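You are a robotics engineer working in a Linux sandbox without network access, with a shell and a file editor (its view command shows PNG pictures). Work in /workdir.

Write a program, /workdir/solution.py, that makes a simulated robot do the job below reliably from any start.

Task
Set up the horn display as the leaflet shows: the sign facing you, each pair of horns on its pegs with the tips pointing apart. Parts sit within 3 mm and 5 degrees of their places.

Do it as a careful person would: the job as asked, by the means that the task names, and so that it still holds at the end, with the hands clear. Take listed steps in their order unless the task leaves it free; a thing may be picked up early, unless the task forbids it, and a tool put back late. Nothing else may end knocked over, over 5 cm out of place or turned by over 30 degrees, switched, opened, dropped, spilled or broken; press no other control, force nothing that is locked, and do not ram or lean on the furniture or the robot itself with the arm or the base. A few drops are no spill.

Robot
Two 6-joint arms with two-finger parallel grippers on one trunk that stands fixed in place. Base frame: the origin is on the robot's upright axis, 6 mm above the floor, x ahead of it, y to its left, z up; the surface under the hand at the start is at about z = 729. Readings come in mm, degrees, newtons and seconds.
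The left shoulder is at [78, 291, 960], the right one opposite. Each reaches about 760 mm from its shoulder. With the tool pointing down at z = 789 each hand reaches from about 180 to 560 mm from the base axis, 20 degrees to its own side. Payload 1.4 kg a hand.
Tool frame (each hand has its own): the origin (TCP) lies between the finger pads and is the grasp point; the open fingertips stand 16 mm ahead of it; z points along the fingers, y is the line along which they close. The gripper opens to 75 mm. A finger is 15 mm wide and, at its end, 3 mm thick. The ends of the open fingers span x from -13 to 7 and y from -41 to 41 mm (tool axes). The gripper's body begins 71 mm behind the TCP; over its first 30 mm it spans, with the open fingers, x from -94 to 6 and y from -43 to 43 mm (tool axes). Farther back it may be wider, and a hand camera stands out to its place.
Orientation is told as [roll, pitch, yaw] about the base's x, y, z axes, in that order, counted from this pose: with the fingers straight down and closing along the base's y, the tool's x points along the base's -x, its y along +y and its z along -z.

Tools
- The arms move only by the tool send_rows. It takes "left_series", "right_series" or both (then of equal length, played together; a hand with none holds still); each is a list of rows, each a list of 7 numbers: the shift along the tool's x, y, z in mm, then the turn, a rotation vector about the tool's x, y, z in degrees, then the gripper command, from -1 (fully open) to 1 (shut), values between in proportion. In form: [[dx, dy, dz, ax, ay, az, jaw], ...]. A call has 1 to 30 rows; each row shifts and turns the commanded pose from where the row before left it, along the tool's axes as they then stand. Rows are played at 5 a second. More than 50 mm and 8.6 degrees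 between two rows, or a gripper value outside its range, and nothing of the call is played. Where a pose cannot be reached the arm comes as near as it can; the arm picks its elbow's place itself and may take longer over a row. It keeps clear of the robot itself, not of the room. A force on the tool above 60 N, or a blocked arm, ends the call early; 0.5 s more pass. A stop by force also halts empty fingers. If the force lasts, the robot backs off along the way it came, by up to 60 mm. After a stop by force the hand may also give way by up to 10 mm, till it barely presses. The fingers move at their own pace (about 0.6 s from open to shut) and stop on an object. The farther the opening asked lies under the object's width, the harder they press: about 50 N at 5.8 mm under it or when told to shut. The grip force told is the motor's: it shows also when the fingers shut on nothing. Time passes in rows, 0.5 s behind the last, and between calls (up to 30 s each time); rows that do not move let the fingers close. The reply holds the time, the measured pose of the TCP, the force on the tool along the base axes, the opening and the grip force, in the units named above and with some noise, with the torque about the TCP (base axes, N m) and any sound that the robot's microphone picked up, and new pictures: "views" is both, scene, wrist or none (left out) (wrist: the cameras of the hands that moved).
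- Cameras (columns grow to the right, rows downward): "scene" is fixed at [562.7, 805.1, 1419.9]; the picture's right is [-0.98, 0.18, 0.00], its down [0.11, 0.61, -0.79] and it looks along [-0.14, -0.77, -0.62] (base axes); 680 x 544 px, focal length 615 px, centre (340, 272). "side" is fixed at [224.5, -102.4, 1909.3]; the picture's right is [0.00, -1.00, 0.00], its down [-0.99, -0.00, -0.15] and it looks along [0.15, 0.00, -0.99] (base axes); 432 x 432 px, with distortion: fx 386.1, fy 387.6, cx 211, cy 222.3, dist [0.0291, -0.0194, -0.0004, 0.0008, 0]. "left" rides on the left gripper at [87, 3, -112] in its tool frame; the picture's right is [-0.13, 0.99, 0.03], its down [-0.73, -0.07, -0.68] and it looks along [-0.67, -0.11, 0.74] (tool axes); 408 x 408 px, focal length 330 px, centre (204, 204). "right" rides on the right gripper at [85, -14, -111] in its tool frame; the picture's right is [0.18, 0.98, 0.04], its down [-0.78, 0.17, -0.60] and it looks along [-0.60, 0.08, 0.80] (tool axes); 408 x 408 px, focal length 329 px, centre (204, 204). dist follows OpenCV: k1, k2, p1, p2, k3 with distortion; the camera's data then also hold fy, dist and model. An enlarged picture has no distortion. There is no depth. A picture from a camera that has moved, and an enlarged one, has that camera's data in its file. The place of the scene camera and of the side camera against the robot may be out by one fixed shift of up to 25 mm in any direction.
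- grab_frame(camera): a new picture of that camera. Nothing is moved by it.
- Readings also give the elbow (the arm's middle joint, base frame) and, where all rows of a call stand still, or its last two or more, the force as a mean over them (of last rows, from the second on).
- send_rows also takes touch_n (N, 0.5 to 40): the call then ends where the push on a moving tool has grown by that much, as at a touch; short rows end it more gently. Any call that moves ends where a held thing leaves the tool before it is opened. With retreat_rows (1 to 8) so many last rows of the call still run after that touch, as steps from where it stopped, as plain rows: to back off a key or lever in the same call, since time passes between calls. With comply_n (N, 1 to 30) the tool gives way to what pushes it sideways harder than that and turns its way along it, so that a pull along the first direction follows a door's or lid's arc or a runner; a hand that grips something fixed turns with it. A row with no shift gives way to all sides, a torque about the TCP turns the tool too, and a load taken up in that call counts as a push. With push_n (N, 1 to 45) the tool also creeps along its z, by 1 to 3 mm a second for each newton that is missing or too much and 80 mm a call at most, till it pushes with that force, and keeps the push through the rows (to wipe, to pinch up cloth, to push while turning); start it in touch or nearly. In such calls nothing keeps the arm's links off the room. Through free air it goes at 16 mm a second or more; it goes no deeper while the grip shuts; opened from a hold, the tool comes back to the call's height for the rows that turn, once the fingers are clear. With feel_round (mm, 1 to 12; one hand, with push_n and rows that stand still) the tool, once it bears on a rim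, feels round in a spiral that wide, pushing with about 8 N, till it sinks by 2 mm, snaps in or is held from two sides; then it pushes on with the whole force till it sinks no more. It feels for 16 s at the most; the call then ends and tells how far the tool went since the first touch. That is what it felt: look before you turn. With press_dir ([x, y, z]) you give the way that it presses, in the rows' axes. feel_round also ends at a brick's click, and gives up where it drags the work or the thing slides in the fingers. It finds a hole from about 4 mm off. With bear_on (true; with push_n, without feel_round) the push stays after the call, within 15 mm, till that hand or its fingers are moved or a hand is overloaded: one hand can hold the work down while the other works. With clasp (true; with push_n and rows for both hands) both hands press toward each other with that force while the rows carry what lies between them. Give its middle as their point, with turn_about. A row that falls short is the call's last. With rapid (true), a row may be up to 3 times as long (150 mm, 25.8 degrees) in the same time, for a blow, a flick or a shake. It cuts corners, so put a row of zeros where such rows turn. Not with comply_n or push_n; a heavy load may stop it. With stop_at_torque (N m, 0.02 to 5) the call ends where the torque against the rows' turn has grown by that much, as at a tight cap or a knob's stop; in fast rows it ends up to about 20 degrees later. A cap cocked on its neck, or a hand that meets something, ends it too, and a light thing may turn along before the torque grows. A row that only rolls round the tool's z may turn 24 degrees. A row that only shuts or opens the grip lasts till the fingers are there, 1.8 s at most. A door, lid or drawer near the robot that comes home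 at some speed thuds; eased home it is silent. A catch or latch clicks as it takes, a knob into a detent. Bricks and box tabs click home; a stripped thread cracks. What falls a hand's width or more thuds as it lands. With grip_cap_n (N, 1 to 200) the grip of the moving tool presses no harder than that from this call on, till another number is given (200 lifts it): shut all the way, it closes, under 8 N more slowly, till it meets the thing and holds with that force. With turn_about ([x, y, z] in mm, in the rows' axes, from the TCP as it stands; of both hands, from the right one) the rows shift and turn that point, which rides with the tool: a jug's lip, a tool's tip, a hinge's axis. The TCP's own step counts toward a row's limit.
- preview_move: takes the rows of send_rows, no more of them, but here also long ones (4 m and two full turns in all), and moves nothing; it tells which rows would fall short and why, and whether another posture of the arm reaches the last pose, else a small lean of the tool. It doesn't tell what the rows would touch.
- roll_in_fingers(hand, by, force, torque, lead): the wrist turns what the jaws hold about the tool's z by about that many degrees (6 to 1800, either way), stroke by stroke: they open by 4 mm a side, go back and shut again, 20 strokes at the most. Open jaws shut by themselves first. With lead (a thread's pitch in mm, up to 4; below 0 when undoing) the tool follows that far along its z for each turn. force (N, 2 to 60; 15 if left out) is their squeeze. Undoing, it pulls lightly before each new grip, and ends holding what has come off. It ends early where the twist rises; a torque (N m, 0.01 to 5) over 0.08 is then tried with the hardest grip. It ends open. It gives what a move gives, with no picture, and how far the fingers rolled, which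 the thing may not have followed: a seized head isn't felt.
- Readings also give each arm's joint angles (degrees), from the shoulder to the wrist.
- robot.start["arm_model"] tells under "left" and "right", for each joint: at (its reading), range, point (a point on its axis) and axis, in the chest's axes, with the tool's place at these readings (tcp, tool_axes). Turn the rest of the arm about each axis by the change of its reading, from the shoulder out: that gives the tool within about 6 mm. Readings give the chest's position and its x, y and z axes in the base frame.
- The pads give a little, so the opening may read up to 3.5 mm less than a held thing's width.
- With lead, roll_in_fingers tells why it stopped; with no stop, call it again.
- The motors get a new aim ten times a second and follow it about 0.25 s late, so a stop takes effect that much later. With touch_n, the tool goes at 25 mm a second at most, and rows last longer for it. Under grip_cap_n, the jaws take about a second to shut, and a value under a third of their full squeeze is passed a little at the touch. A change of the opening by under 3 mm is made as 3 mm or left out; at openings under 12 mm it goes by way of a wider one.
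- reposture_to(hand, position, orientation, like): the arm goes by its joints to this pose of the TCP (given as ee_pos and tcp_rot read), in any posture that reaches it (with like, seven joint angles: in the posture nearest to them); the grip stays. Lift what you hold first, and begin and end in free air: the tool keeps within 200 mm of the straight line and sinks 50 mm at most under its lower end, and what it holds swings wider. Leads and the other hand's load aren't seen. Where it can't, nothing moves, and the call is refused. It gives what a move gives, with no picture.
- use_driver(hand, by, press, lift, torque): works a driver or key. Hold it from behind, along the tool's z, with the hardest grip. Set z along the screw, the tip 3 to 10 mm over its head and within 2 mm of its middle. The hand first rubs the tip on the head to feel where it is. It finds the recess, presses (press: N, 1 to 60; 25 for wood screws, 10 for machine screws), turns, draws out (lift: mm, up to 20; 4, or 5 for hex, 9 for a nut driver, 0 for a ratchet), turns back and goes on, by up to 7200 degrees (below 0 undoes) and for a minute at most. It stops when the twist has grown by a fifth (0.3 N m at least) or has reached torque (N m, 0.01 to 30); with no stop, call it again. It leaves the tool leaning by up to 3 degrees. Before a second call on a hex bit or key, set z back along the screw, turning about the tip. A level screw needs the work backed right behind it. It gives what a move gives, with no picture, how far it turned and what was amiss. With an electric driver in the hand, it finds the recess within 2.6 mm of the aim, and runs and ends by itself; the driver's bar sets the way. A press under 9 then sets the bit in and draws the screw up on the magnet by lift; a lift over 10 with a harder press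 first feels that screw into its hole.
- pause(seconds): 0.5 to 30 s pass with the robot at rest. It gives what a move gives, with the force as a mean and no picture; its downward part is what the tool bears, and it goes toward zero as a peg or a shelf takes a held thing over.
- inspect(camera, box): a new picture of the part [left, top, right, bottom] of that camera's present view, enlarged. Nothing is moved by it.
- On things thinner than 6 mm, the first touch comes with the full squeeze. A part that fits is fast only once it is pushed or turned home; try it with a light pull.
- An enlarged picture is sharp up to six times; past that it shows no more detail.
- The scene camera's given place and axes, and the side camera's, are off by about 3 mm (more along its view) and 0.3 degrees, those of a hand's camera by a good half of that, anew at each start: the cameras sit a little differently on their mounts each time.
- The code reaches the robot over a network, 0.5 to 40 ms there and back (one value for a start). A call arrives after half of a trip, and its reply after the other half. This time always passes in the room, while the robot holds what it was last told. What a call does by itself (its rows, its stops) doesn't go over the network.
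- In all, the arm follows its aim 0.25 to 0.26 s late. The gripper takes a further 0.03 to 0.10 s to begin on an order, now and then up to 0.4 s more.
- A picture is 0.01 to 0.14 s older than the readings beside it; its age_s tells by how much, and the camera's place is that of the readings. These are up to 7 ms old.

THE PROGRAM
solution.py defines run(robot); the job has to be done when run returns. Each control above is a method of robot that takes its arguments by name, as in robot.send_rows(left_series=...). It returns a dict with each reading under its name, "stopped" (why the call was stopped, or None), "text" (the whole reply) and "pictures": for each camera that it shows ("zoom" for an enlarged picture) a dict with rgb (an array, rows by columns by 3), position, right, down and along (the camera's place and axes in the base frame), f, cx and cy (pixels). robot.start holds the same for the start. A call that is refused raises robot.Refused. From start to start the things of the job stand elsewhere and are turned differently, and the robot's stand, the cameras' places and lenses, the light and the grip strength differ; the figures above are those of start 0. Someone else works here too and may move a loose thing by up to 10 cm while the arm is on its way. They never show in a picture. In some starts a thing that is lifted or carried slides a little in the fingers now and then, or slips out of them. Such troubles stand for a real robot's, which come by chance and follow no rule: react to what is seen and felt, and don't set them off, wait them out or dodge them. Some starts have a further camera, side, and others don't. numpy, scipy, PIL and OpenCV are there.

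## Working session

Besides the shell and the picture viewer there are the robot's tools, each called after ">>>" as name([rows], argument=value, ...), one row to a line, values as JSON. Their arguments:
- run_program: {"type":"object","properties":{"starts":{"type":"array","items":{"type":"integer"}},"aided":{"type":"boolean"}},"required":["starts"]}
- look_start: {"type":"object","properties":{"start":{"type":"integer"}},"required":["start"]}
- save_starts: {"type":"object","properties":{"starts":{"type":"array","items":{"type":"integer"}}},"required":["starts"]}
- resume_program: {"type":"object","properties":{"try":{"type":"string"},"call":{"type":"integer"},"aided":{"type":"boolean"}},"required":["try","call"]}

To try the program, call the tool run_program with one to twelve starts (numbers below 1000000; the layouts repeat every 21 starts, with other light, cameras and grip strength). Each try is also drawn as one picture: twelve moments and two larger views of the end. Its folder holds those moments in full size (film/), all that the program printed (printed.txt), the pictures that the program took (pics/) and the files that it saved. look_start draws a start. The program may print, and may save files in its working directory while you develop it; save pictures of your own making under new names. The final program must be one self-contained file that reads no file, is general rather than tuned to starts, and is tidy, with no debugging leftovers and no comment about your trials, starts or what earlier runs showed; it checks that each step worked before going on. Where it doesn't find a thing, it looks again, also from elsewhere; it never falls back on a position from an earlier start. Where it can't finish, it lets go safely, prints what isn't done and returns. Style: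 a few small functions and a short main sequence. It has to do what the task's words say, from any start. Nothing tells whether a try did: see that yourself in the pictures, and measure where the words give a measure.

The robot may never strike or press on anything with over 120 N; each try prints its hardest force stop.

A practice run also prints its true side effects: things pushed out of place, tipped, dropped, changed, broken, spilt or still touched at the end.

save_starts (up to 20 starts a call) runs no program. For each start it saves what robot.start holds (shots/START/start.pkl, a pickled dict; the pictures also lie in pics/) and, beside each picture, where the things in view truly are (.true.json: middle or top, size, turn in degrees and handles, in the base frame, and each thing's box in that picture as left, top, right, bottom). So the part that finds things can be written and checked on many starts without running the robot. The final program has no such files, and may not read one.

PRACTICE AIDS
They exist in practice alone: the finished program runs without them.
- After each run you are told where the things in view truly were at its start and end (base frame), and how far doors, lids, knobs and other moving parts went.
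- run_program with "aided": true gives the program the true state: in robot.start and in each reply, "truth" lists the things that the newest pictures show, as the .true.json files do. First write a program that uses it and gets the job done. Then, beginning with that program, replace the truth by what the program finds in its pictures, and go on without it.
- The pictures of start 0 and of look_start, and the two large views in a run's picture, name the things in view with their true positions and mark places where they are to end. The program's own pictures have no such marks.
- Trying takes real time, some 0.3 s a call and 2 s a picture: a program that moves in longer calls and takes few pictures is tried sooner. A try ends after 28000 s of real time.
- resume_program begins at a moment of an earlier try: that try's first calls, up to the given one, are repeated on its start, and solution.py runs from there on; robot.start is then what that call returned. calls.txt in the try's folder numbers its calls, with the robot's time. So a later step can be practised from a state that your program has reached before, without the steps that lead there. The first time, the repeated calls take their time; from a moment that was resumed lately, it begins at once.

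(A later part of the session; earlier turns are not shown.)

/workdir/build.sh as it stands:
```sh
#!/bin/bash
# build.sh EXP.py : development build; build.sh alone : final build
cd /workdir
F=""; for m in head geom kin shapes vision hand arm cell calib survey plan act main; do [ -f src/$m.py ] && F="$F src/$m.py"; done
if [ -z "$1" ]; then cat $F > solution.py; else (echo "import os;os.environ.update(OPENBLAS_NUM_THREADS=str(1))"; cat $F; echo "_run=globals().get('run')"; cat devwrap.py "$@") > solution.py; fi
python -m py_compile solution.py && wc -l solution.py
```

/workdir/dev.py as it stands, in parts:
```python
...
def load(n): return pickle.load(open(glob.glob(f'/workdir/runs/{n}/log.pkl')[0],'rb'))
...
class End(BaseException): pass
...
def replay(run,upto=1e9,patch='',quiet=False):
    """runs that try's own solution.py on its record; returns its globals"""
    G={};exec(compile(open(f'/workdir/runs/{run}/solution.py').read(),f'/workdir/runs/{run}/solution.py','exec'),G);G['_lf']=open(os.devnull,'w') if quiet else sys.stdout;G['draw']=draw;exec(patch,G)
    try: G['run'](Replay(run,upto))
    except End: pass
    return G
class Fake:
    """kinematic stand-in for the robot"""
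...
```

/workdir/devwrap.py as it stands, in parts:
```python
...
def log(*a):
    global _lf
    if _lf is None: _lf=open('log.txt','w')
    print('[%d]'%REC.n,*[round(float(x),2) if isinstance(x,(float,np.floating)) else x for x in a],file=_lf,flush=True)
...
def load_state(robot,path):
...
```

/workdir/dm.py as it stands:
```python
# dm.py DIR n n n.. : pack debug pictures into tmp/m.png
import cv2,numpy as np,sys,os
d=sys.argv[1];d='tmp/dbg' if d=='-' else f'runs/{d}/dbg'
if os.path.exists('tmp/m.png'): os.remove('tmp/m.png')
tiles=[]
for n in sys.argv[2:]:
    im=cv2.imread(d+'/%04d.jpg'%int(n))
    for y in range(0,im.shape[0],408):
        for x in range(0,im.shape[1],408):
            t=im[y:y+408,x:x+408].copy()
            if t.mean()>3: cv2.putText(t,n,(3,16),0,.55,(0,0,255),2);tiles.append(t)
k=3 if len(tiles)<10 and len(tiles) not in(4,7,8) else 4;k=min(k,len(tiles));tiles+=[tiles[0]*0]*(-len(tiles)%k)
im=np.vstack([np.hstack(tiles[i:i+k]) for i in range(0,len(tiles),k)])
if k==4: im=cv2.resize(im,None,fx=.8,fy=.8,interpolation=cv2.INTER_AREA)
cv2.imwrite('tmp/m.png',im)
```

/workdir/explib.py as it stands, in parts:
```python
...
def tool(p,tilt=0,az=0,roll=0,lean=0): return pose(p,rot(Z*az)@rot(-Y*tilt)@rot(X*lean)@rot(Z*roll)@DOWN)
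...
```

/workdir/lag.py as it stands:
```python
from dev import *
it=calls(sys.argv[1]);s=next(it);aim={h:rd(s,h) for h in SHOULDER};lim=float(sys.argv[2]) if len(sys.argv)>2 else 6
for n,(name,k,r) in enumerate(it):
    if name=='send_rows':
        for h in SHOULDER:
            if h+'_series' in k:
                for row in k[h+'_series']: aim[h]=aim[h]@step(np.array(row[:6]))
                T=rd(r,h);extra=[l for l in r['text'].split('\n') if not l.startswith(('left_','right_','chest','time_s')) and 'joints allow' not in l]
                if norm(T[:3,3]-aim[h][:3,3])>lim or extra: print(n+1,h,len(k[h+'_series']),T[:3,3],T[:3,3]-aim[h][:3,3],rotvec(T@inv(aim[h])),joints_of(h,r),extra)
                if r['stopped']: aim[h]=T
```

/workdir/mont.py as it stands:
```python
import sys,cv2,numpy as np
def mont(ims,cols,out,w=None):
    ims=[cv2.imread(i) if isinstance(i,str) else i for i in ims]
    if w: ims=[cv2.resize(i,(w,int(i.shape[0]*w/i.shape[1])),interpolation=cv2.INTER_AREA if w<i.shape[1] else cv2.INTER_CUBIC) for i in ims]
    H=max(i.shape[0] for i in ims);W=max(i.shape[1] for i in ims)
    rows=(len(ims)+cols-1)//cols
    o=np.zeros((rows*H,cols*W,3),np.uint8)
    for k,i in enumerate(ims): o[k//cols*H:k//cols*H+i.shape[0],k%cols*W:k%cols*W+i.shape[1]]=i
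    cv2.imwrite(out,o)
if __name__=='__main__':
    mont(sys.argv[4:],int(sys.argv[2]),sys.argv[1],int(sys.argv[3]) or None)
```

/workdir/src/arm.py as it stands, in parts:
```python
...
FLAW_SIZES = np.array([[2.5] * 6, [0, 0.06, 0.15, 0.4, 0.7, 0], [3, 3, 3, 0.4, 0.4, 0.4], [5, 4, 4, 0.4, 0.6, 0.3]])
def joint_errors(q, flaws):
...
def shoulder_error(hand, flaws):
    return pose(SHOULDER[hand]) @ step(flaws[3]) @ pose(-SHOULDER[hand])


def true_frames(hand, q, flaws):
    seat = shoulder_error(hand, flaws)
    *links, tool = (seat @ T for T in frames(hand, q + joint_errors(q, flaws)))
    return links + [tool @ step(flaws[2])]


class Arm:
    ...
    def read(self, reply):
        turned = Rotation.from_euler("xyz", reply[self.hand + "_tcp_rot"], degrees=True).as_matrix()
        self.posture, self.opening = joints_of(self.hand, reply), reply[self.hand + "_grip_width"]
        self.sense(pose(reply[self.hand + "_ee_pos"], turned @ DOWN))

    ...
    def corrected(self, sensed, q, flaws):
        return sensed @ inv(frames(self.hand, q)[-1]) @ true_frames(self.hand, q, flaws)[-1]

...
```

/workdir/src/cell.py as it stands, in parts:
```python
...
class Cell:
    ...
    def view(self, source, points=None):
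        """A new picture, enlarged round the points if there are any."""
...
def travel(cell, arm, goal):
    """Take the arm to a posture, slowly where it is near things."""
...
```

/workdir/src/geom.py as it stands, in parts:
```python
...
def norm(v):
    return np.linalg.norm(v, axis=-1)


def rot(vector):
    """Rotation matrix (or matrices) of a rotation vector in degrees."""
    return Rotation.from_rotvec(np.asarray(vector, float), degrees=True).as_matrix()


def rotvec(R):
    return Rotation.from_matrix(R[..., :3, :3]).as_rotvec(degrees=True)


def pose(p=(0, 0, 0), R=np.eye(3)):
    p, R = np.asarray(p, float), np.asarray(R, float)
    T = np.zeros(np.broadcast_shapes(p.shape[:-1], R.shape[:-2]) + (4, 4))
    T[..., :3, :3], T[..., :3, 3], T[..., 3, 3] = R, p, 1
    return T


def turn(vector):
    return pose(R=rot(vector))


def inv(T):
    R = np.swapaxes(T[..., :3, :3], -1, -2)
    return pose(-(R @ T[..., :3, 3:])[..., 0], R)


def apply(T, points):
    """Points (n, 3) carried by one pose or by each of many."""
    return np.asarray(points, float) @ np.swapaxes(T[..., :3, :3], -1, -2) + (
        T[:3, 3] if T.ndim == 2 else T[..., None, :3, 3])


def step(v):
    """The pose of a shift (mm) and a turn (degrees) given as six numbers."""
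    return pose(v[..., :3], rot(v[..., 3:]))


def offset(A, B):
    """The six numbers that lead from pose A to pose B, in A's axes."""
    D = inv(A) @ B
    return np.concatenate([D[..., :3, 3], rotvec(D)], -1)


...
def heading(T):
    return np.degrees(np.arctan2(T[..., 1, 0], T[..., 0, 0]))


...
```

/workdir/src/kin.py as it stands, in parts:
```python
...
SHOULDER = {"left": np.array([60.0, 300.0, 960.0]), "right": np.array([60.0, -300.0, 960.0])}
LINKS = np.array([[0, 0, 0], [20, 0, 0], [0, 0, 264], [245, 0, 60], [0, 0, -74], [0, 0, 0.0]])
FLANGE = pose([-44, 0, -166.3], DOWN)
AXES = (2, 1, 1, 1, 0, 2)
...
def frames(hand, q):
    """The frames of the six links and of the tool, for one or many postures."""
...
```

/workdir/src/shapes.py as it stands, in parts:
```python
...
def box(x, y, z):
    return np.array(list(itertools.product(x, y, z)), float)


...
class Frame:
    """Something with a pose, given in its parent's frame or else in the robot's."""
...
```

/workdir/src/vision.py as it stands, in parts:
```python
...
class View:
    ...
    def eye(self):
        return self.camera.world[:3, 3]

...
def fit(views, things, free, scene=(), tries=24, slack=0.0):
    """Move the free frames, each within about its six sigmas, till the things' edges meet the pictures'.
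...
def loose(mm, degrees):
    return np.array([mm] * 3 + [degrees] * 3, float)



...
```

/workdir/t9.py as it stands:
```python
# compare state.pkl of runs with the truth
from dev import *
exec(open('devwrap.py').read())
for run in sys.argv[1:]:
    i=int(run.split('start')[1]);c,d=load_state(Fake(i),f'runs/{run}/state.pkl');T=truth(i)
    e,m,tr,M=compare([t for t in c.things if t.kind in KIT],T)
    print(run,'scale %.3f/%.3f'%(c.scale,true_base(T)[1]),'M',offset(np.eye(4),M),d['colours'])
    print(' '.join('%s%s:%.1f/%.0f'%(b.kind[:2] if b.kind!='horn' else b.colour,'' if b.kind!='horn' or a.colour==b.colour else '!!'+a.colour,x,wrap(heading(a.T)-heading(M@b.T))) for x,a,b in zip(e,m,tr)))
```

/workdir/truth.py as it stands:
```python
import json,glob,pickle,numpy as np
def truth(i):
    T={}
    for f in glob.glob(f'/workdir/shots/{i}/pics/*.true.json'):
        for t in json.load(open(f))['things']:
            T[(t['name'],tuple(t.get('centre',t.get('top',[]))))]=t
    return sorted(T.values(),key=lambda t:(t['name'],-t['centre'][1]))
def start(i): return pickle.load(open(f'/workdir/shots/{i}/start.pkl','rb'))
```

>>> resume_program(try="010_start2", call=110, aided=true)

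```text
start 2: the program ran to its end; ended at 389 s after 229 calls; force stops 0; side effects: the hand isn't clear of ds black1; picture: runs/014_start2/film.png
truly, at the start (base frame, mm): stepped side middle [506.0, 3.0, 823.0], turned 84.0 degrees; peg shelf middle [320.0, -6.0, 763.0], turned 84.0 degrees; stepped side middle [457.0, -386.0, 823.0], turned 87.0 degrees; peg shelf middle [288.0, -323.0, 763.0], turned -96.0 degrees; stall sign middle [358.0, -170.0, 781.0], turned 84.0 degrees; black stall horn middle [339.0, -444.0, 777.0], turned -34.0 degrees; black stall horn middle [399.0, -434.0, 777.0], turned -108.0 degrees; red stall horn middle [377.0, -602.0, 767.0], turned 113.0 degrees; red stall horn middle [412.0, 249.0, 767.0], turned -92.0 degrees; blue stall horn middle [329.0, 185.0, 777.0], turned -119.0 degrees; blue stall horn middle [391.0, 6.0, 777.0], turned -117.0 degrees; green stall horn middle [557.0, 127.0, 777.0], turned 3.0 degrees; green stall horn middle [528.0, -519.0, 777.0], turned -106.0 degrees; white stall horn middle [363.0, -511.0, 777.0], turned -140.0 degrees; white stall horn middle [456.0, 116.0, 777.0], turned -164.0 degrees; gold stall horn middle [549.0, 188.0, 777.0], turned -160.0 degrees
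truly, at the end (base frame, mm): stepped side middle [492.0, -307.0, 827.0], turned -96.0 degrees; peg shelf middle [465.0, -181.0, 808.0], turned 84.0 degrees; stepped side middle [517.0, -61.0, 827.0], turned -95.0 degrees; peg shelf middle [517.0, -186.0, 850.0], turned -96.0 degrees; stall sign middle [556.0, -188.0, 908.0], turned -96.0 degrees; black stall horn middle [339.0, -444.0, 777.0], turned -34.0 degrees; black stall horn middle [365.0, -427.0, 777.0], turned -105.0 degrees; red stall horn middle [377.0, -602.0, 767.0], turned 113.0 degrees; red stall horn middle [412.0, 249.0, 767.0], turned -92.0 degrees; blue stall horn middle [329.0, 185.0, 777.0], turned -119.0 degrees; blue stall horn middle [391.0, 6.0, 777.0], turned -117.0 degrees; green stall horn middle [557.0, 127.0, 777.0], turned 3.0 degrees; green stall horn middle [528.0, -519.0, 777.0], turned -106.0 degrees; white stall horn middle [363.0, -511.0, 777.0], turned -140.0 degrees; white stall horn middle [456.0, 116.0, 777.0], turned -164.0 degrees; gold stall horn middle [549.0, 188.0, 777.0], turned -160.0 degrees
      ~~~~^^^^^
  File "solution.py", line 1744, in main
    if not m.arm.held: pick(cell,m.arm,t,m.grip)
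                       ~~~~^^^^^^^^^^^^^^^^^^^^^
  File "solution.py", line 1536, in pick
    take(cell, arm, thing, grip)
    ~~~~^^^^^^^^^^^^^^^^^^^^^^^^
  File "solution.py", line 1529, in take
    raise Trouble("the fingers missed the part")
<run_path>.Trouble: the fingers missed the part

calls 229 real 293 cpu 13 MB 164
```

```bash
cd /workdir && grep '^\[' runs/014_start2/log.txt | tail -n +18 | sed 's/  */ /g; s/\[ /[/g; s/, /,/g; s/\.0\]/]/g; s/-0\. /0 /g; s/\. / /g; s/piv \(\[[^]]*\]\).*/piv\1/' | awk '{if($2=="off"&&p!="gauge"){p=$2;next};p=$2;print}'
```

```text
[34] gauge [[0.68,585],[0.76,81]] seat [1.8 -0.2 0.2 -0.3 -0.4 0.2] piv[-0.8 1.5 -0.8 0 0.1 0 ]
[34] off [0.2 0.3 0.2 0 0 0.2]
[36] == right side mount 3.64 right [51.2 3.3 105 ] [0 -0.3 -1 ]
[39] spot side 0.8 231.0 [-1.7 -2.5 1.4 0.1 0.1 -0.2]
[41] spot side 0.78 453.0 [0.2 0 0.1 -0.1 0 0 ]
[48] spot side 0.71 658.0 [0 0 0 0 0 -0.1]
[50] grip 25.6 26.28 [-0.3 -0.3 -1 0.5 -0.1 -0.2] F[1.2,0.6,4.3] g25.6/33 lag[-1.2 2.5 1.7]
[52] hold 0.8 196.0 [0.9 -0.4 -0.5 0.2 -0.5 0.2] 25.6 F[-0.5,-0.6,-1.3] g25.6/32 lag[-2.3 2.1 -2.6]
[57] gauge [[0.65,464],[0.49,155]] seat [0.3 0.1 -0.4 0 0 -0.1] piv[-6.7 -3.1 -0.4 -0.8 0 -0.5]
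[57] off [-7.4 0.7 30.9 -0.5 -0.5 0.2]
[61] gauge [[0.6,432],[0.5,145]] seat [0 0 0 0 -0.1 0.1] piv[-1.7 -0.4 0.1 0.1 0 -0.1]
[61] off [-1 -1.9 21.6 -0.3 0 -0.6]
[63] poised [-0.5 0.7 17.8 0.2 0.2 -0.2] F[-1.6,-0.1,-0.4] g25.6/33 lag[-1.1 2 -0.7]
[64] lower 9.81 [-0.3 -0.4 -10.7] F[1.6,0.1,0.5] g25.6/32 lag[-1.4 1.7 -1.7]
[65] lower 12.29 [0.4 0 -6.8] F[1.6,-0.9,8.9] g25.6/33 lag[-1 1.7 3.9]
[66] home [-1.1 0.6 1.5 0.2 0.4 -0.2] F[-2.6,0.3,-0.4] g25.6/33 lag[-1.3 2.1 0.3]
[71] gauge [[0.74,521],[0.69,93]] seat [1.3 -0.8 -1.3 -0.3 -0.5 0 ] piv[-1.3 -4.5 -0.8 0.1 -0.3 -0.2]
[71] off [0.2 -0.2 0.2 -0.1 -0.1 -0.1]
[73] == lower shelf mount 2.02 right [0 0.8 5.1] [0 -0.1 -1 ]
[76] spot shelf 0.79 101.0 [-0.5 -2.5 2.6 -0.3 0 0 ]
[78] spot shelf 0.78 176.0 [0.1 0 0.5 0.1 0 0 ]
[80] spot shelf 0.77 225.0 [0 -0.3 -0.2 0 0.1 0 ]
[82] grip 48.1 48.57 [-0.2 -0.2 1 0 -0.1 -0.3] F[0.5,0.3,1.4] g48.1/33 lag[-1.5 3.7 -0.2]
[84] hold 0.79 43.0 [-0.4 -0.1 -0.3 0.2 -0.3 -0.1] 48.1 F[0.1,0.2,-1.6] g48.1/33 lag[-0.6 2.6 -2.4]
[90] gauge [[0.69,415],[0.65,233],[0.72,218]] seat [0.1 -0.1 0 -0.4 0 0 ] piv[1 0.9 -1.8 0.3 0.1 0 ]
[90] off [10.4 -1.4 28.8 0 -0.1 -0.2]
[96] gauge [[0.71,410],[0.66,168],[0.7,254]] seat [0.1 0 0 0.1 0 0 ] piv[0.7 -1.4 0.2 0 0 0.2]
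[96] off [2.6 -1.9 16.9 0.2 -0.3 0.3]
[97] poised [-0.2 0.4 11.9 0 0.1 0.2] F[0.6,0.3,-1] g48.1/34 lag[-1 2.7 0 ]
[98] lower 8.93 [-0.1 0.1 -8.4] F[0.1,-0.5,-0.4] g48.1/33 lag[-1.1 2.9 0.6]
[99] lower 8.47 [-0.5 0.3 -4.5] F[-1.4,-0.7,10.4] g48.1/33 lag[-1.5 3.2 4.5]
[100] home [0.3 -0.1 -0.2 0 0.1 0.2] F[-1.3,0.1,3.5] g48.1/33 lag[-1.3 3.4 2.3]
[108] gauge [[0.72,449],[0.66,250],[0.68,267]] seat [-0.7 0.8 0.4 -0.1 -0.1 -0.1] piv[-0.1 0 -0.8 -0.3 -0.2 0 ]
[108] off [-0.4 0.6 0.1 -0.1 0 0.1]
[110] == upper shelf mount 2.83 right [0 32.3 6.5] [0 -0.3 -0.9]
[113] spot shelf 0.78 115.0 [-0.7 -0.3 1.2 -0.1 0.1 0.2]
[115] spot shelf 0.73 235.0 [-0.2 -0.1 0 0 0.1 0.1]
[118] spot shelf 0.68 344.0 [-0.2 -0.2 0 0 0.1 0 ]
[120] grip 48.0 48.57 [-0.3 -0.1 0.2 -0.2 -0.2 0.2] F[-0.9,0.7,1] g48.0/33 lag[-0.8 3.3 -2.4]
[122] hold 0.75 103.0 [-0.2 0 -0.2 0.1 -0.2 0.1] 48.0 F[0.3,-0.1,-1] g48.0/33 lag[-0.9 3 -3 ]
[128] gauge [[0.74,424],[0.72,384],[0.65,121]] seat [0 -0.1 0.2 -0.2 0 0.1] piv[1.9 0 -1.4 0.2 -0.1 0.1]
[128] off [11.9 -3.6 27.1 0.4 0 0.1]
[134] gauge [[0.75,398],[0.73,326],[0.61,143]] seat [0.1 0 -0.2 0 0 0 ] piv[0.3 -0.6 0.2 0 0.1 -0.1]
[134] off [1.4 1.4 16.9 0.6 -0.1 -0.2]
[136] poised [0.5 0.1 11 0 -0.3 0 ] F[-2.9,0.1,-0.9] g48.0/33 lag[-2.3 1.6 -2.3]
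[137] lower 8.05 [0.7 -0.3 -6.1] F[0.2,0.9,-1.2] g48.0/33 lag[-1.6 1.3 -0.2]
[138] lower 9.94 [-0.1 -0.1 -5.5] F[0.7,-0.1,9.9] g48.1/33 lag[-1.7 1 4.4]
[139] home [-0.1 0.2 0.1 -0.3 0.2 0 ] F[-1.9,-0.2,3.3] g48.0/33 lag[-1.9 1.3 1.5]
[147] gauge [[0.75,439],[0.7,406],[0.66,257]] seat [-0.5 0 0.2 0.2 -0.1 0 ] piv[0.3 -0.3 -1 -0.3 -0.2 0.1]
[147] off [-0.6 0.2 0.3 -0.1 0.1 0 ]
[149] == sign mount 1.48 right [0 17.8 60.1] [0 0.4 -0.9]
[152] spot sign 0.74 22.0 [0 0 0.4 0 0 0 ]
[154] spot sign 0.8 56.0 [-0.1 0 0.3 0 0.1 0 ]
[159] spot sign 0.81 72.0 [0 0 0.5 0.1 0 0 ]
[161] grip 5.1 5.6 [-0.7 -0.4 0.9 0.1 0 -0.1] F[-0.6,-0.6,0.1] g5.1/34 lag[-1.1 4 -1.5]
[163] hold 0.96 10.0 [0 -0.5 -0.1 -0.1 0.2 -0.2] 5.1 F[0.5,0.8,-0.9] g5.1/34 lag[-0.9 3.7 -2.5]
[169] gauge [[0.84,217],[0.71,249],[0.73,158]] seat [-1.1 0 -1.2 -0.1 -0.4 0.1] piv[-10 -5.4 -1.8 -0.3 0.2 -0.7]
[169] off [-10.3 -5.4 39.5 -1 0 -0.6]
[175] gauge [[0.82,199],[0.71,282],[0.75,149]] seat [-0.2 0 0 0.1 0.2 0 ] piv[-2.4 -2.4 -0.6 -0.1 0.1 -0.3]
[175] off [-0.4 -0.9 39.5 0.3 -0.4 -0.6]
[180] poised [0.1 -0.2 33.8 0 -0.1 0.1] F[0.6,0.4,0.1] g5.1/34 lag[7.9 3 -1.2]
[181] lower 8.49 [-6.6 2.8 -4 ] F[2.6,0.5,1.5] g5.1/34 lag[1.4 5.5 2.6]
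[187] gauge [[0.79,210],[0.75,243],[0.77,130]] seat [0.1 0 -0.1 0.1 -0.1 0.1] piv[1.5 -1.1 0 -0.1 -0.2 -0.2]
[187] off [-6.8 -0.6 30.4 0.1 1.4 -0.3]
[190] poised [-0.9 -0.2 34.6 -0.1 0.1 -0.2] F[1.9,-0.1,-0.6] g5.1/34 lag[3.5 2.7 -0.9]
[191] lower 9.27 [-3.1 -0.8 -5.4] F[-1.4,0.4,3.4] g5.1/33 lag[0.7 1.7 2.6]
[197] gauge [[0.85,211],[0.71,238],[0.76,137]] seat [-0.3 0 0 0.2 -0.2 -0.1] piv[-0.5 0.9 0.5 -0.2 0.1 0.1]
[197] off [-5.9 -0.8 30.3 -0.6 1.1 0.1]
[199] poised [-0.5 0.8 34.8 -0.1 0 0 ] F[-1.8,-0.1,-1.5] g5.1/34 lag[-0.9 2.2 -1.2]
[200] lower 9.46 [-0.3 2.8 -5.6] F[1.1,0.0,1.5] g5.1/34 lag[-1.6 5 2.8]
[206] gauge [[0.83,216],[0.72,267],[0.74,149]] seat [-0.2 0 -0.1 0.1 -0.1 0.1] piv[0.3 0.1 0.1 0.3 0 0 ]
[206] off [-0.1 2.4 29.9 0.6 0 0 ]
[207] poised [0.7 -0.3 34 0.1 0.1 -0.1] F[-2.0,-0.4,-1.1] g5.1/34 lag[-0.4 2.8 0.3]
[208] lower 8.62 [-0.5 -0.9 -11.2] F[2.2,0.1,-0.7] g5.1/33 lag[-0.8 1.9 -2.6]
[209] lower 27.83 [-2.2 1.6 -23.3] F[0.9,-0.8,7.4] g5.1/34 lag[-3.3 3.5 1.9]
[210] home [-2.8 -0.4 1.1 0.2 0.8 -0.2] F[-1.8,-0.4,-1.3] g5.1/34 lag[-3.4 3 0 ]
[216] gauge [[0.88,198],[0.66,257],[0.77,138]] seat [2.8 0.8 -1.4 -0.1 -0.8 0.1] piv[-0.7 -0.1 1.2 0 -0.3 0 ]
[216] off [-0.1 0.4 -0.4 0 -0.1 -0.1]
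[218] == left black horn mount 2.41 right [2 2.1 21.2] [-0.2 -0.2 -1 ]
[221] spot horn 0.6 83.0 [0 0.5 0.1 0.5 0.1 -2.3]
[223] spot horn 0.46 176.0 [-0.4 0.1 -0.8 0.1 0 0.4]
[227] spot horn 0.41 264.0 [1.6 -0.2 1.2 0.4 0.6 -1.6]
[229] grip 0.0 28.1 [1 1.1 1.4 1.2 -0.1 -1.3] F[-1.5,0.0,-0.6] g0.0/31 lag[-1.6 2.9 -0.7]
[229] Traceback (most recent call last):
```

View /workdir/runs/014_start2/film.png

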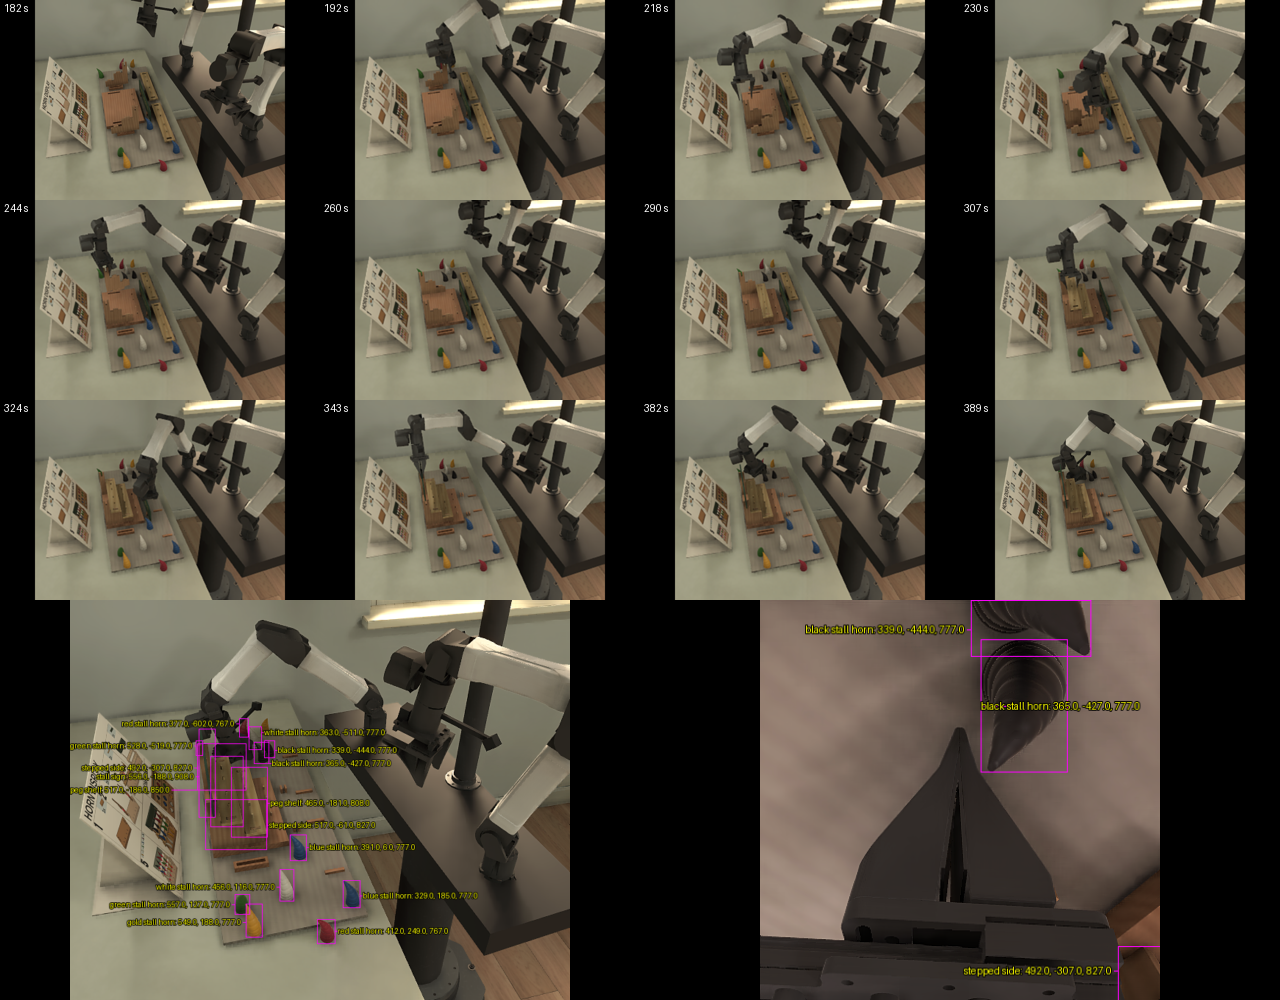

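```bash
cd /workdir && python dm.py 014_start2 221 223 227 175
```

```text
(no output)
```

View /workdir/tmp/m.png

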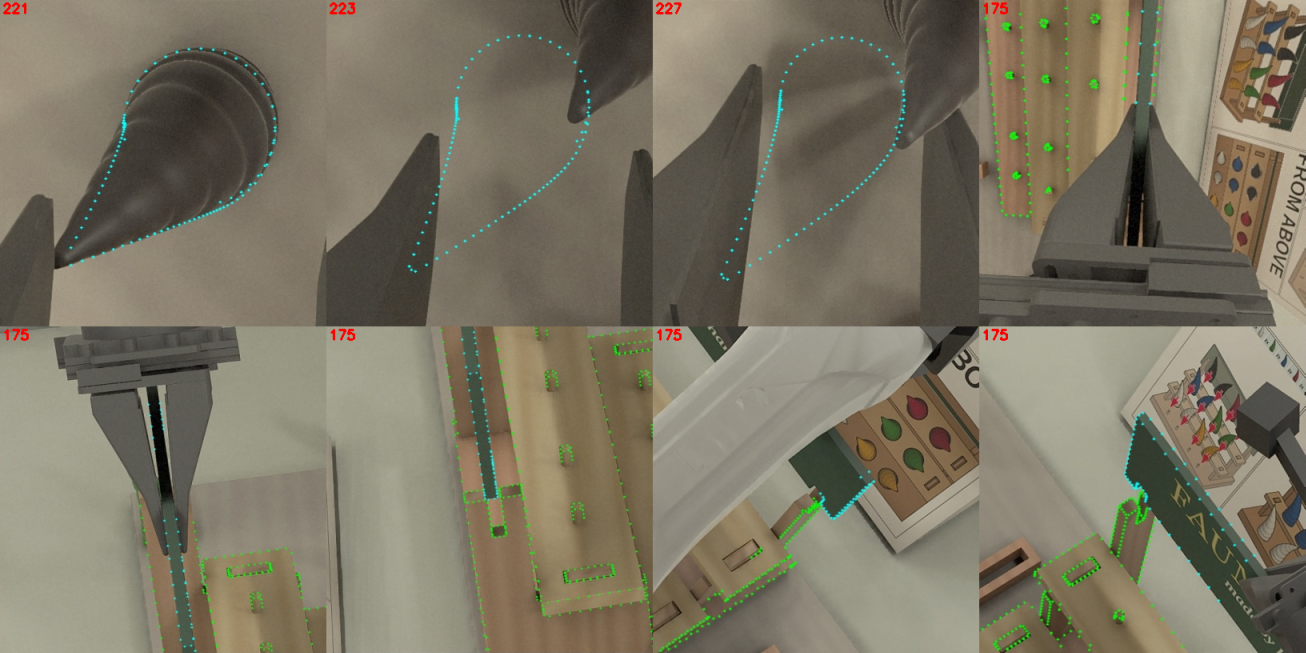

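```bash
cd /workdir && ls runs/014_start2 && cat > tmp/a.py <<'E'
from dev import *
G=replay('010_start2',quiet=True,patch='''
_fl=find_leaflet
_rf=refine
def refine(cell,s):
    global SS;SS=s;_rf(cell,s)
def find_leaflet(*a): raise __import__('dev').End()
''')
c=G['cell']
D=dict(scale=c.scale,poses=np.array([t.T for t in c.things]),arms=[(a.hand,a.flaws,a.mount) for a in c.arms],
  marks=[(c.arms.index(s.arm),s.sensed,s.posture,c.things.index(t),*m) for s in G['SS'] for t,m in s.marks.items()])
G=replay('014_start2',quiet=True,patch='''
_g=gauge;GG=[]
def gauge(cell,arm,thing,target):
    r=_g(cell,arm,thing,target)
    if arm.held: GG.append((cell.arms.index(arm),arm.sensed,arm.posture,thing.T,thing.world,thing.kind))
    return r
def dump_state(*a,**k): pass
def show(*a): pass
''')
D['gauge']=G['GG'];pickle.dump(D,open('tmp/cal2.pkl','wb'))
for m in D['marks']:
    if m[0]==1 and m[3]==0: print(m[2],m[1][:3,3])
for g in D['gauge']: 
    a=c.arms[g[0]];W=a.corrected(g[1],g[2],a.flaws)@g[3];print(g[5],g[2],g[4][:3,3]-W[:3,3],rotvec(g[4]@inv(W)))
E
python - < tmp/a.py
```

```text
calls.txt
dbg
film
film.png
log.txt
pics
printed.txt
rec.pkl
solution.py
state110.pkl
state149.pkl
state218.pkl
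state36.pkl
state73.pklTraceback (most recent call last):
  File "<stdin>", line 12, in <module>
  File "/workdir/dev.py", line 45, in replay
    try: G['run'](Replay(run,upto))
         ~~~~~~~~^^^^^^^^^^^^^^^^^^
  File "/workdir/runs/014_start2/solution.py", line 1700, in run
    try: main(REC)
         ~~~~^^^^^
  File "/workdir/runs/014_start2/solution.py", line 1744, in main
    if not m.arm.held: pick(cell,m.arm,t,m.grip)
                       ~~~~^^^^^^^^^^^^^^^^^^^^^
  File "/workdir/runs/014_start2/solution.py", line 1536, in pick
    take(cell, arm, thing, grip)
    ~~~~^^^^^^^^^^^^^^^^^^^^^^^^
  File "/workdir/runs/014_start2/solution.py", line 1529, in take
    raise Trouble("the fingers missed the part")
Trouble: the fingers missed the part
```

```bash
cd /workdir && sed -i "s/    except End: pass\n    return G/XX/" dev.py && python - <<'E'
s=open('dev.py').read()
s=s.replace("    except End: pass\n","    except End: pass\n    except G['Trouble'] as e: print('Trouble',e)\n").replace("G['draw']=draw;","G['draw']=draw;G['End']=End;G['dump_state']=lambda *a,**k:0;")
open('dev.py','w').write(s)
E
python - < tmp/a.py
```

```text
Trouble the fingers missed the part
[ 21.   17.5  -4.2 -16.1  -7.7  14.2] [ 371.  -215.9  974.6]
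[ 29.   21.  -10.5 -14.8  -4.1 -74.3] [371.4 -92.9 977.5]
[-16.1  13.6   1.6 -20.2  44.  -98.4] [ 441.8 -257.6 1047.9]
[ -7.5  -9.1  22.3 -40.7  11.3 109.9] [ 412.8 -354.5 1012.2]
[ 52.2   7.5  21.6 -43.9 -47.8 104.1] [ 393.2 -118.5 1008.9]
[ 66.2 -23.6  46.  -33.7 -54.   43.5] [ 264.5 -214.  1013.2]
[ 19.6  35.6 -28.1 -14.2 -12.1 104.8] [ 521.3 -217.   977.7]
[-37.4  10.3  18.6  -9.1  52.1 -27. ] [ 321.6 -319.2 1016.3]
[-38.8 -10.3  31.7 -15.1  32.4 -52.9] [ 271.2 -316.9  994.5]
[-25.3  23.8 -20.6  -8.8   7.   61.7] [ 393.7 -478.2 1003.6]
side [ 18.5  49.8 -35.6 -39.2  34.7  59.6] [-6.6 -3.5 -1.3] [ 0.2  0.3 -0.5]
side [ 18.5  52.9 -39.  -38.6  35.4  61.2] [-8.3 -4.7 -1.4] [-0.1  0.4 -0.7]
side [  0.2  46.2 -34.3 -15.8 -16.8 -95. ] [-7.  -1.7 -0.5] [-0.7  0.1 -0.5]
side [ -0.3  49.8 -38.5 -14.7 -16.6 -95. ] [-8.7 -1.8 -0.3] [-0.6  0.  -0.5]
shelf [ 22.2  33.9   1.1 -42.8   3.6  62.3] [-1.1 -0.6 -1.8] [-0.3 -0.1 -0. ]
shelf [ 21.6  36.8  -0.6 -43.5   3.6  63.2] [-1.6  0.9 -1.6] [-0.3 -0.1  0.2]
shelf [ 10.   35.1 -11.2 -34.7  18.5  73.7] [-1.8  0.3 -1.4] [-0.2  0.1  0.1]
shelf [  8.9  37.9 -13.4 -34.9  18.5  74.4] [-2.   0.9 -1.2] [-0.2  0.1  0.1]
sign [  3.7  47.1 -44.  -12.   22.1 -99.6] [-10.4  -3.8  -1.8] [-0.2  0.3 -0.7]
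sign [  3.8  51.7 -52.1  -9.2  23.2 -99.5] [-13.1  -5.9  -2.6] [-0.3  0.3 -1. ]
sign [  4.   52.  -50.4  -9.1  23.5 -99.1] [-11.8  -7.2  -2.2] [-0.4  0.2 -1.2]
sign [  4.   51.5 -49.4  -9.9  23.1 -99. ] [-12.1  -6.1  -1.7] [-0.6  0.3 -1.1]
sign [  4.   51.2 -48.5 -12.   24.  -99. ] [-11.8  -6.1  -2. ] [-0.3  0.3 -1.1]
```

```bash
cd /workdir && cat > tmp/b.py <<'E'
from dev import *
D=pickle.load(open('tmp/cal2.pkl','rb'));poses=D['poses']
def unpack(x):
    moves = x[49:].reshape(-1, 4)
    return x[:48].reshape(2, 4, 6) * FLAW_SIZES, 1 + 0.04 * x[48], pose(poses[:, :3, 3] + 50 * moves[:, :3], rot(10 * moves[:, 3:] * Z) @ poses[:, :3, :3])
def corr(h,sensed,q,fl): return sensed @ inv(frames(h, q)[-1]) @ true_frames(h, q, fl)[-1]
data=[[np.array(c) for c in zip(*[m[1:] for m in D['marks'] if m[0]==i])] for i in (0,1)]
def misses(x,w,parts=False):
    fl,s,mv=unpack(x);out=[x];P=[]
    for (h,_,mount),f,(sensed,q,which,L,rays) in zip(D['arms'],fl,data):
        seen=apply(inv(corr(h,sensed,q,f)@mount)@mv[which],L*s);miss=(seen-rays*norm(seen)[...,None]).reshape(len(seen),-1)/1.2
        out.append((miss/(1+norm(miss)[:,None]**2/9)**.35).ravel());P.append(norm(miss)*1.2/12**.5)
    g=np.array([offset(mv[0]@inv(poses[0])@W,corr('right',se,q,fl[1])@T) for i,se,q,T,W,k in D['gauge']])
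    if parts: return P,g
    return np.concatenate(out+[(w*g/[1,1,1,.4,.4,.4]).ravel()])
x0=np.r_[np.ravel([a[1]/np.maximum(FLAW_SIZES,1e-9) for a in D['arms']]),(D['scale']-1)/.04,np.zeros(4*len(poses))]
for w in (0,1):
    r=optimize.least_squares(misses,x0,args=(w,));fl,s,mv=unpack(r.x);P,g=misses(r.x,w,True)
    print(w,r.cost,s,mv[0][:3,3],heading(mv[0]));print(fl[1].round(2).tolist());print(P[1]);print(g[::2])
print(data[1][2])
E
python - < tmp/b.py
```

```text
0 211.5508506288566 0.9732413709513443 [ 462.5 -194.1  766.7] -7.7248188536312234
[[-2.35, -0.73, -0.3, 5.25, 0.92, 0.04], [0.0, 0.04, 0.14, 0.2, 0.76, 0.0], [-1.37, 0.19, 0.88, -0.1, 0.21, -0.0], [2.03, 0.57, -2.05, 0.16, -0.21, -0.03]]
[1.4 0.4 0.6 0.7 0.9 0.5 0.2 0.3 0.7 0.7 1.1 0.6 3.7 4.1 2.8 3.  1.4 0.5 0.3 0.4 0.4 0.6 0.4 0.2 0.5 1.6 0.2 1.2 1.  2.2]
[[ 5.9  4.6  1.3 -0.1 -0.3  0.4]
 [ 6.7  2.5  0.4  0.8  0.   0.5]
 [-0.9 -0.7  1.8 -0.3 -0.1  0. ]
 [-1.8  0.   1.3 -0.2  0.1 -0.1]
 [ 9.8  5.2  1.8  0.3 -0.2  0.7]
 [10.7  8.8  2.4  0.4 -0.1  1.2]
 [10.8  7.7  1.9  0.3 -0.2  1.1]]
1 469.02638655217334 0.9825239668934161 [ 470.4 -191.9  767.9] -7.1888735822360035
[[-2.1, 0.61, -1.84, 6.88, 0.94, 0.02], [-0.0, 0.08, -0.06, 0.23, 0.44, 0.0], [-2.66, -1.25, -0.73, -0.4, 0.63, 0.02], [1.48, -0.87, -9.07, 0.07, -1.22, -0.03]]
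[4.  0.9 1.9 4.6 3.6 2.2 0.6 1.1 1.5 1.1 0.7 2.2 6.1 7.3 4.7 4.  3.5 0.5 3.4 1.  2.1 0.9 1.1 1.7 2.8 5.1 4.3 5.  0.9 2.3]
[[ 2.6  1.6  0.  -0.7 -0.4  0.4]
 [ 0.2 -0.7 -0.8  1.1 -0.5  0.2]
 [ 0.  -1.3  0.7  0.5 -0.1 -0.3]
 [ 0.1  1.1  1.1  0.3  0.  -0.4]
 [ 2.   1.  -0.3  0.7 -0.7  0.3]
 [ 2.4  4.4 -0.4  0.9 -0.5  0.8]
 [ 2.8  3.3 -0.5  0.8 -0.7  0.7]]
[0 1 3 0 3 0 1 3 0 3 4 0 0 3 0 3 0 1 0 2 3 2 3 5 5 0 5 5 2 2]
```

```bash
cd /workdir && cat > tmp/b.py <<'E'
from dev import *
D=pickle.load(open('tmp/cal2.pkl','rb'));poses=D['poses'];h,f0,mount=D['arms'][1]
sensed,q,which,L,rays=[np.array(c) for c in zip(*[m[1:] for m in D['marks'] if m[0]==1])]
gs,gq,gT,gW=[np.array(c) for c in zip(*[g[1:5] for g in D['gauge']])]
print(offset(frames(h,q)[-1],sensed)[::4],offset(frames(h,gq)[-1],gs)[::3])
def chain(q,fl,e):
    dq=joint_errors(q,fl)+e[0]*q/57+e[1]*(q/57)**2;T=shoulder_error(h,fl)@pose(SHOULDER[h])
    for j,ax in enumerate(AXES): T=T@pose(LINKS[j])@step(e[2+j])@turn(np.outer(q[:,j]+dq[:,j],np.eye(3)[ax]))
    return T@FLANGE@step(fl[2])
def misses(x,E,parts=False):
    fl=x[:24].reshape(4,6)*FLAW_SIZES*K;s=.976+.003*x[24];moves=x[25:49].reshape(-1,4);mv=pose(poses[:, :3, 3] + 50 * moves[:, :3], rot(10 * moves[:, 3:] * Z) @ poses[:, :3, :3])
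    e=np.zeros(54);e[E]=x[49:]*5;e=e.reshape(9,6)
    corr=lambda se,q: se@inv(frames(h,q)[-1])@chain(q,fl,e)
    seen=apply(inv(corr(sensed,q)@mount)@mv[which],L*s);miss=(seen-rays*norm(seen)[...,None]).reshape(len(seen),-1)/1.2
    g=offset(mv[0]@inv(poses[0])@gW,corr(gs,gq)@gT)
    if parts: return norm(miss)*1.2/12**.5,g,fl,e
    return np.concatenate([x,miss.ravel()/2,(g/[1,1,1,.4,.4,.4]).ravel()/1.5])
def solve(E): return optimize.least_squares(misses,np.zeros(49+len(E)),args=(E,),max_nfev=6)
for K in (3,1):
    r=solve([]);print(K,r.cost,*misses(r.x,[],True)[::2],sep='\n')
E=[]
for it in range(3):
    res=sorted([(r.cost,j,r.x[49:]*5) for j in range(48) if j not in E for r in [solve(E+[j])]],key=lambda t:t[0])
    print([(round(c),divmod(j,6),v) for c,j,v in res[:5]]);E.append(res[0][1])
r=solve(E);print(*misses(r.x,E,True)[:3],sep='\n')
E
python - < tmp/b.py
```

```text
[[ 0.2  0.1 -0.   0.1  0.   0. ]
 [-0.2 -0.1  0.2  0.  -0.1  0. ]
 [-0.1  0.2  0.3  0.   0.  -0. ]
 [-0.   0.1  0.2 -0.   0.1 -0. ]
 [ 0.1  0.2  0.1 -0.   0.  -0.1]
 [ 0.1  0.4  0.4 -0.1  0.  -0.1]
 [-0.1  0.4 -0.1 -0.1  0.   0. ]
 [ 0.   0.3  0.2 -0.1 -0.   0. ]] [[ 0.2  0.   0.2  0.   0.  -0.1]
 [-0.3  0.3  0.2 -0.1  0.   0.1]
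 [ 0.2  0.1  0.3  0.   0.   0. ]
 [-0.   0.1  0.3 -0.   0.  -0. ]
 [-0.1  0.3  0.1 -0.1 -0.  -0. ]]
3
202.2631094037111
[2.8 0.5 1.7 3.  1.9 1.3 0.5 1.2 1.9 0.8 0.4 2.2 2.  3.4 2.7 1.8 2.2 0.4 1.7 0.8 1.4 1.7 1.1 0.6 1.  2.3 0.6 1.4 1.1 1.5]
[[-2.4  0.7 -0.7  5.7  1.1  0.2]
 [-0.   0.1  0.   0.6  1.4  0. ]
 [-3.  -1.2  1.6 -0.3  0.6  0. ]
 [-1.   0.3 -3.3  0.2 -2.  -0. ]]
1
213.13871888620133
[2.8 0.5 1.8 3.  1.8 1.3 0.6 1.  1.9 0.8 0.5 2.4 2.1 3.5 2.7 1.9 2.4 0.3 1.6 0.8 1.3 1.6 1.2 0.6 1.  2.3 0.6 1.4 1.1 1.4]
[[-1.4  0.5 -0.5  5.6  1.1  0.2]
 [ 0.   0.1  0.   0.4  1.  -0. ]
 [-2.8 -1.2  0.  -0.3  0.5  0. ]
 [ 0.  -0.2 -0.5  0.1 -1.7 -0. ]]
[(145, (1, 2), array([1.1])), (167, (1, 1), array([1.8])), (177, (6, 0), array([-11.2])), (177, (7, 0), array([-11.2])), (179, (3, 0), array([-12.6]))]
[(133, (6, 5), array([1.2, 0.4])), (134, (6, 0), array([ 0.9, -6.5])), (134, (7, 0), array([ 0.9, -6.5])), (135, (4, 2), array([ 1.1, -4. ])), (137, (5, 5), array([1.1, 0.3]))]
[(123, (3, 0), array([ 1. ,  0.4, -7.7])), (124, (6, 0), array([ 1.1,  0.3, -5.9])), (124, (7, 0), array([ 1. ,  0.3, -5.9])), (125, (4, 2), array([ 1.2,  0.3, -3.7])), (127, (1, 5), array([ 1.2,  0.4, -0.2]))]
[2.1 0.7 1.7 1.4 1.8 1.2 0.2 0.8 2.  1.1 0.5 1.2 0.8 1.3 2.8 2.3 1.8 0.7 1.3 1.1 1.  1.3 1.2 0.7 1.4 2.3 0.5 1.5 1.8 0.9]
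[[ 1.8  0.1 -0.3 -0.4 -0.5  0.6]
 [ 2.8  1.  -0.6 -0.2 -0.4  0.8]
 [ 1.7 -0.1 -0.6  0.8 -0.7  0.3]
 [ 2.7  0.1 -1.2  0.7 -0.6  0.4]
 [-0.2  0.1  1.8 -0.1  0.3 -0.1]
 [-0.8  1.7  1.4 -0.1  0.3 -0.3]
 [ 0.1  1.6  2.3  0.   0.5 -0.2]
 [-0.   2.3  1.9 -0.   0.5 -0.1]
 [ 2.3  1.6 -0.9  0.5 -0.5  0.5]
 [ 3.3  3.7 -1.5  0.5 -0.3  0.8]
 [ 2.2  4.8 -1.5  0.6 -0.2  1. ]
 [ 2.8  3.8 -1.8  0.8 -0.3  0.9]
 [ 2.6  3.7 -1.5  0.6 -0.4  0.9]]
[[-1.2  0.8 -2.   5.4  1.2 -0.2]
 [-0.   0.   0.1  0.1  0.3  0. ]
 [-2.3 -0.6 -1.4 -0.3  0.5  0. ]
 [ 0.1 -0.3 -0.4 -0.3 -0.3 -0. ]]
```

```bash
cd /workdir && cat > exp8.py <<'E'
def main(robot):
    global cell
    cell,d=load_state(robot,'/workdir/runs/010_start2/state.pkl');l,a=cell.arms
    travel(cell,l,np.array([-50.,-20,5,-8,0,0]));out=[]
    for q6 in(-100,0):
      for q2 in (10,20,30,38,44,50,55,44,20):
        q3=25-1.5*q2+(q2-10)*(55-q2)/200;q=np.array([12,q2,q3,min(-10-q2-q3,-6),10,q6]);travel(cell,a,q)
        own=cell.view(a);P=apply(a.tool.T,box((-50,10),(-50,50),(-40,16)));res=[]
        V=[cell.view(s,P) for s in('scene',l)]
        t=Frame(a.tool.T,a.tool.shape)
        for v in V: v.screens=[]
        m=fit(V,[t],{t:loose(5,1)},tries=48);show(V+[own],[t]+cell.things,cell)
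        log(a.posture,a.tool.T[:3,3],t.T[:3,3]-a.tool.T[:3,3],rotvec(t.T@inv(a.tool.T)),m[0],'raw',t.T[:3,3]-a.sensed[:3,3],rotvec(t.T@inv(a.sensed)))
E
./build.sh exp8.py
```

```text
1746 solution.py
```

>>> resume_program(try="010_start2", call=110, aided=true)

```text
start 2: the program ran to its end; ended at 210 s after 73 calls; force stops 0; side effects: none; picture: runs/015_start2/film.png
truly, at the start (base frame, mm): stepped side middle [506.0, 3.0, 823.0], turned 84.0 degrees; peg shelf middle [320.0, -6.0, 763.0], turned 84.0 degrees; stepped side middle [457.0, -386.0, 823.0], turned 87.0 degrees; peg shelf middle [288.0, -323.0, 763.0], turned -96.0 degrees; stall sign middle [358.0, -170.0, 781.0], turned 84.0 degrees; black stall horn middle [339.0, -444.0, 777.0], turned -34.0 degrees; black stall horn middle [399.0, -434.0, 777.0], turned -108.0 degrees; red stall horn middle [377.0, -602.0, 767.0], turned 113.0 degrees; red stall horn middle [412.0, 249.0, 767.0], turned -92.0 degrees; blue stall horn middle [329.0, 185.0, 777.0], turned -119.0 degrees; blue stall horn middle [391.0, 6.0, 777.0], turned -117.0 degrees; green stall horn middle [557.0, 127.0, 777.0], turned 3.0 degrees; green stall horn middle [528.0, -519.0, 777.0], turned -106.0 degrees; white stall horn middle [363.0, -511.0, 777.0], turned -140.0 degrees; white stall horn middle [456.0, 116.0, 777.0], turned -164.0 degrees; gold stall horn middle [549.0, 188.0, 777.0], turned -160.0 degrees
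truly, at the end (base frame, mm): stepped side middle [506.0, 3.0, 823.0], turned 84.0 degrees; peg shelf middle [320.0, -6.0, 763.0], turned 84.0 degrees; stepped side middle [457.0, -386.0, 823.0], turned 87.0 degrees; peg shelf middle [288.0, -323.0, 763.0], turned -96.0 degrees; stall sign middle [358.0, -170.0, 781.0], turned 84.0 degrees; black stall horn middle [339.0, -444.0, 777.0], turned -34.0 degrees; red stall horn middle [377.0, -602.0, 767.0], turned 113.0 degrees; red stall horn middle [412.0, 249.0, 767.0], turned -92.0 degrees; blue stall horn middle [329.0, 185.0, 777.0], turned -119.0 degrees; blue stall horn middle [391.0, 6.0, 777.0], turned -117.0 degrees; green stall horn middle [557.0, 127.0, 777.0], turned 3.0 degrees; green stall horn middle [528.0, -519.0, 777.0], turned -106.0 degrees; white stall horn middle [363.0, -511.0, 777.0], turned -140.0 degrees; white stall horn middle [456.0, 116.0, 777.0], turned -164.0 degrees; gold stall horn middle [549.0, 188.0, 777.0], turned -160.0 degrees; gold stall horn middle [308.0, -593.0, 767.0], turned 17.0 degrees
calls 73 real 36 cpu 3 MB 136
```

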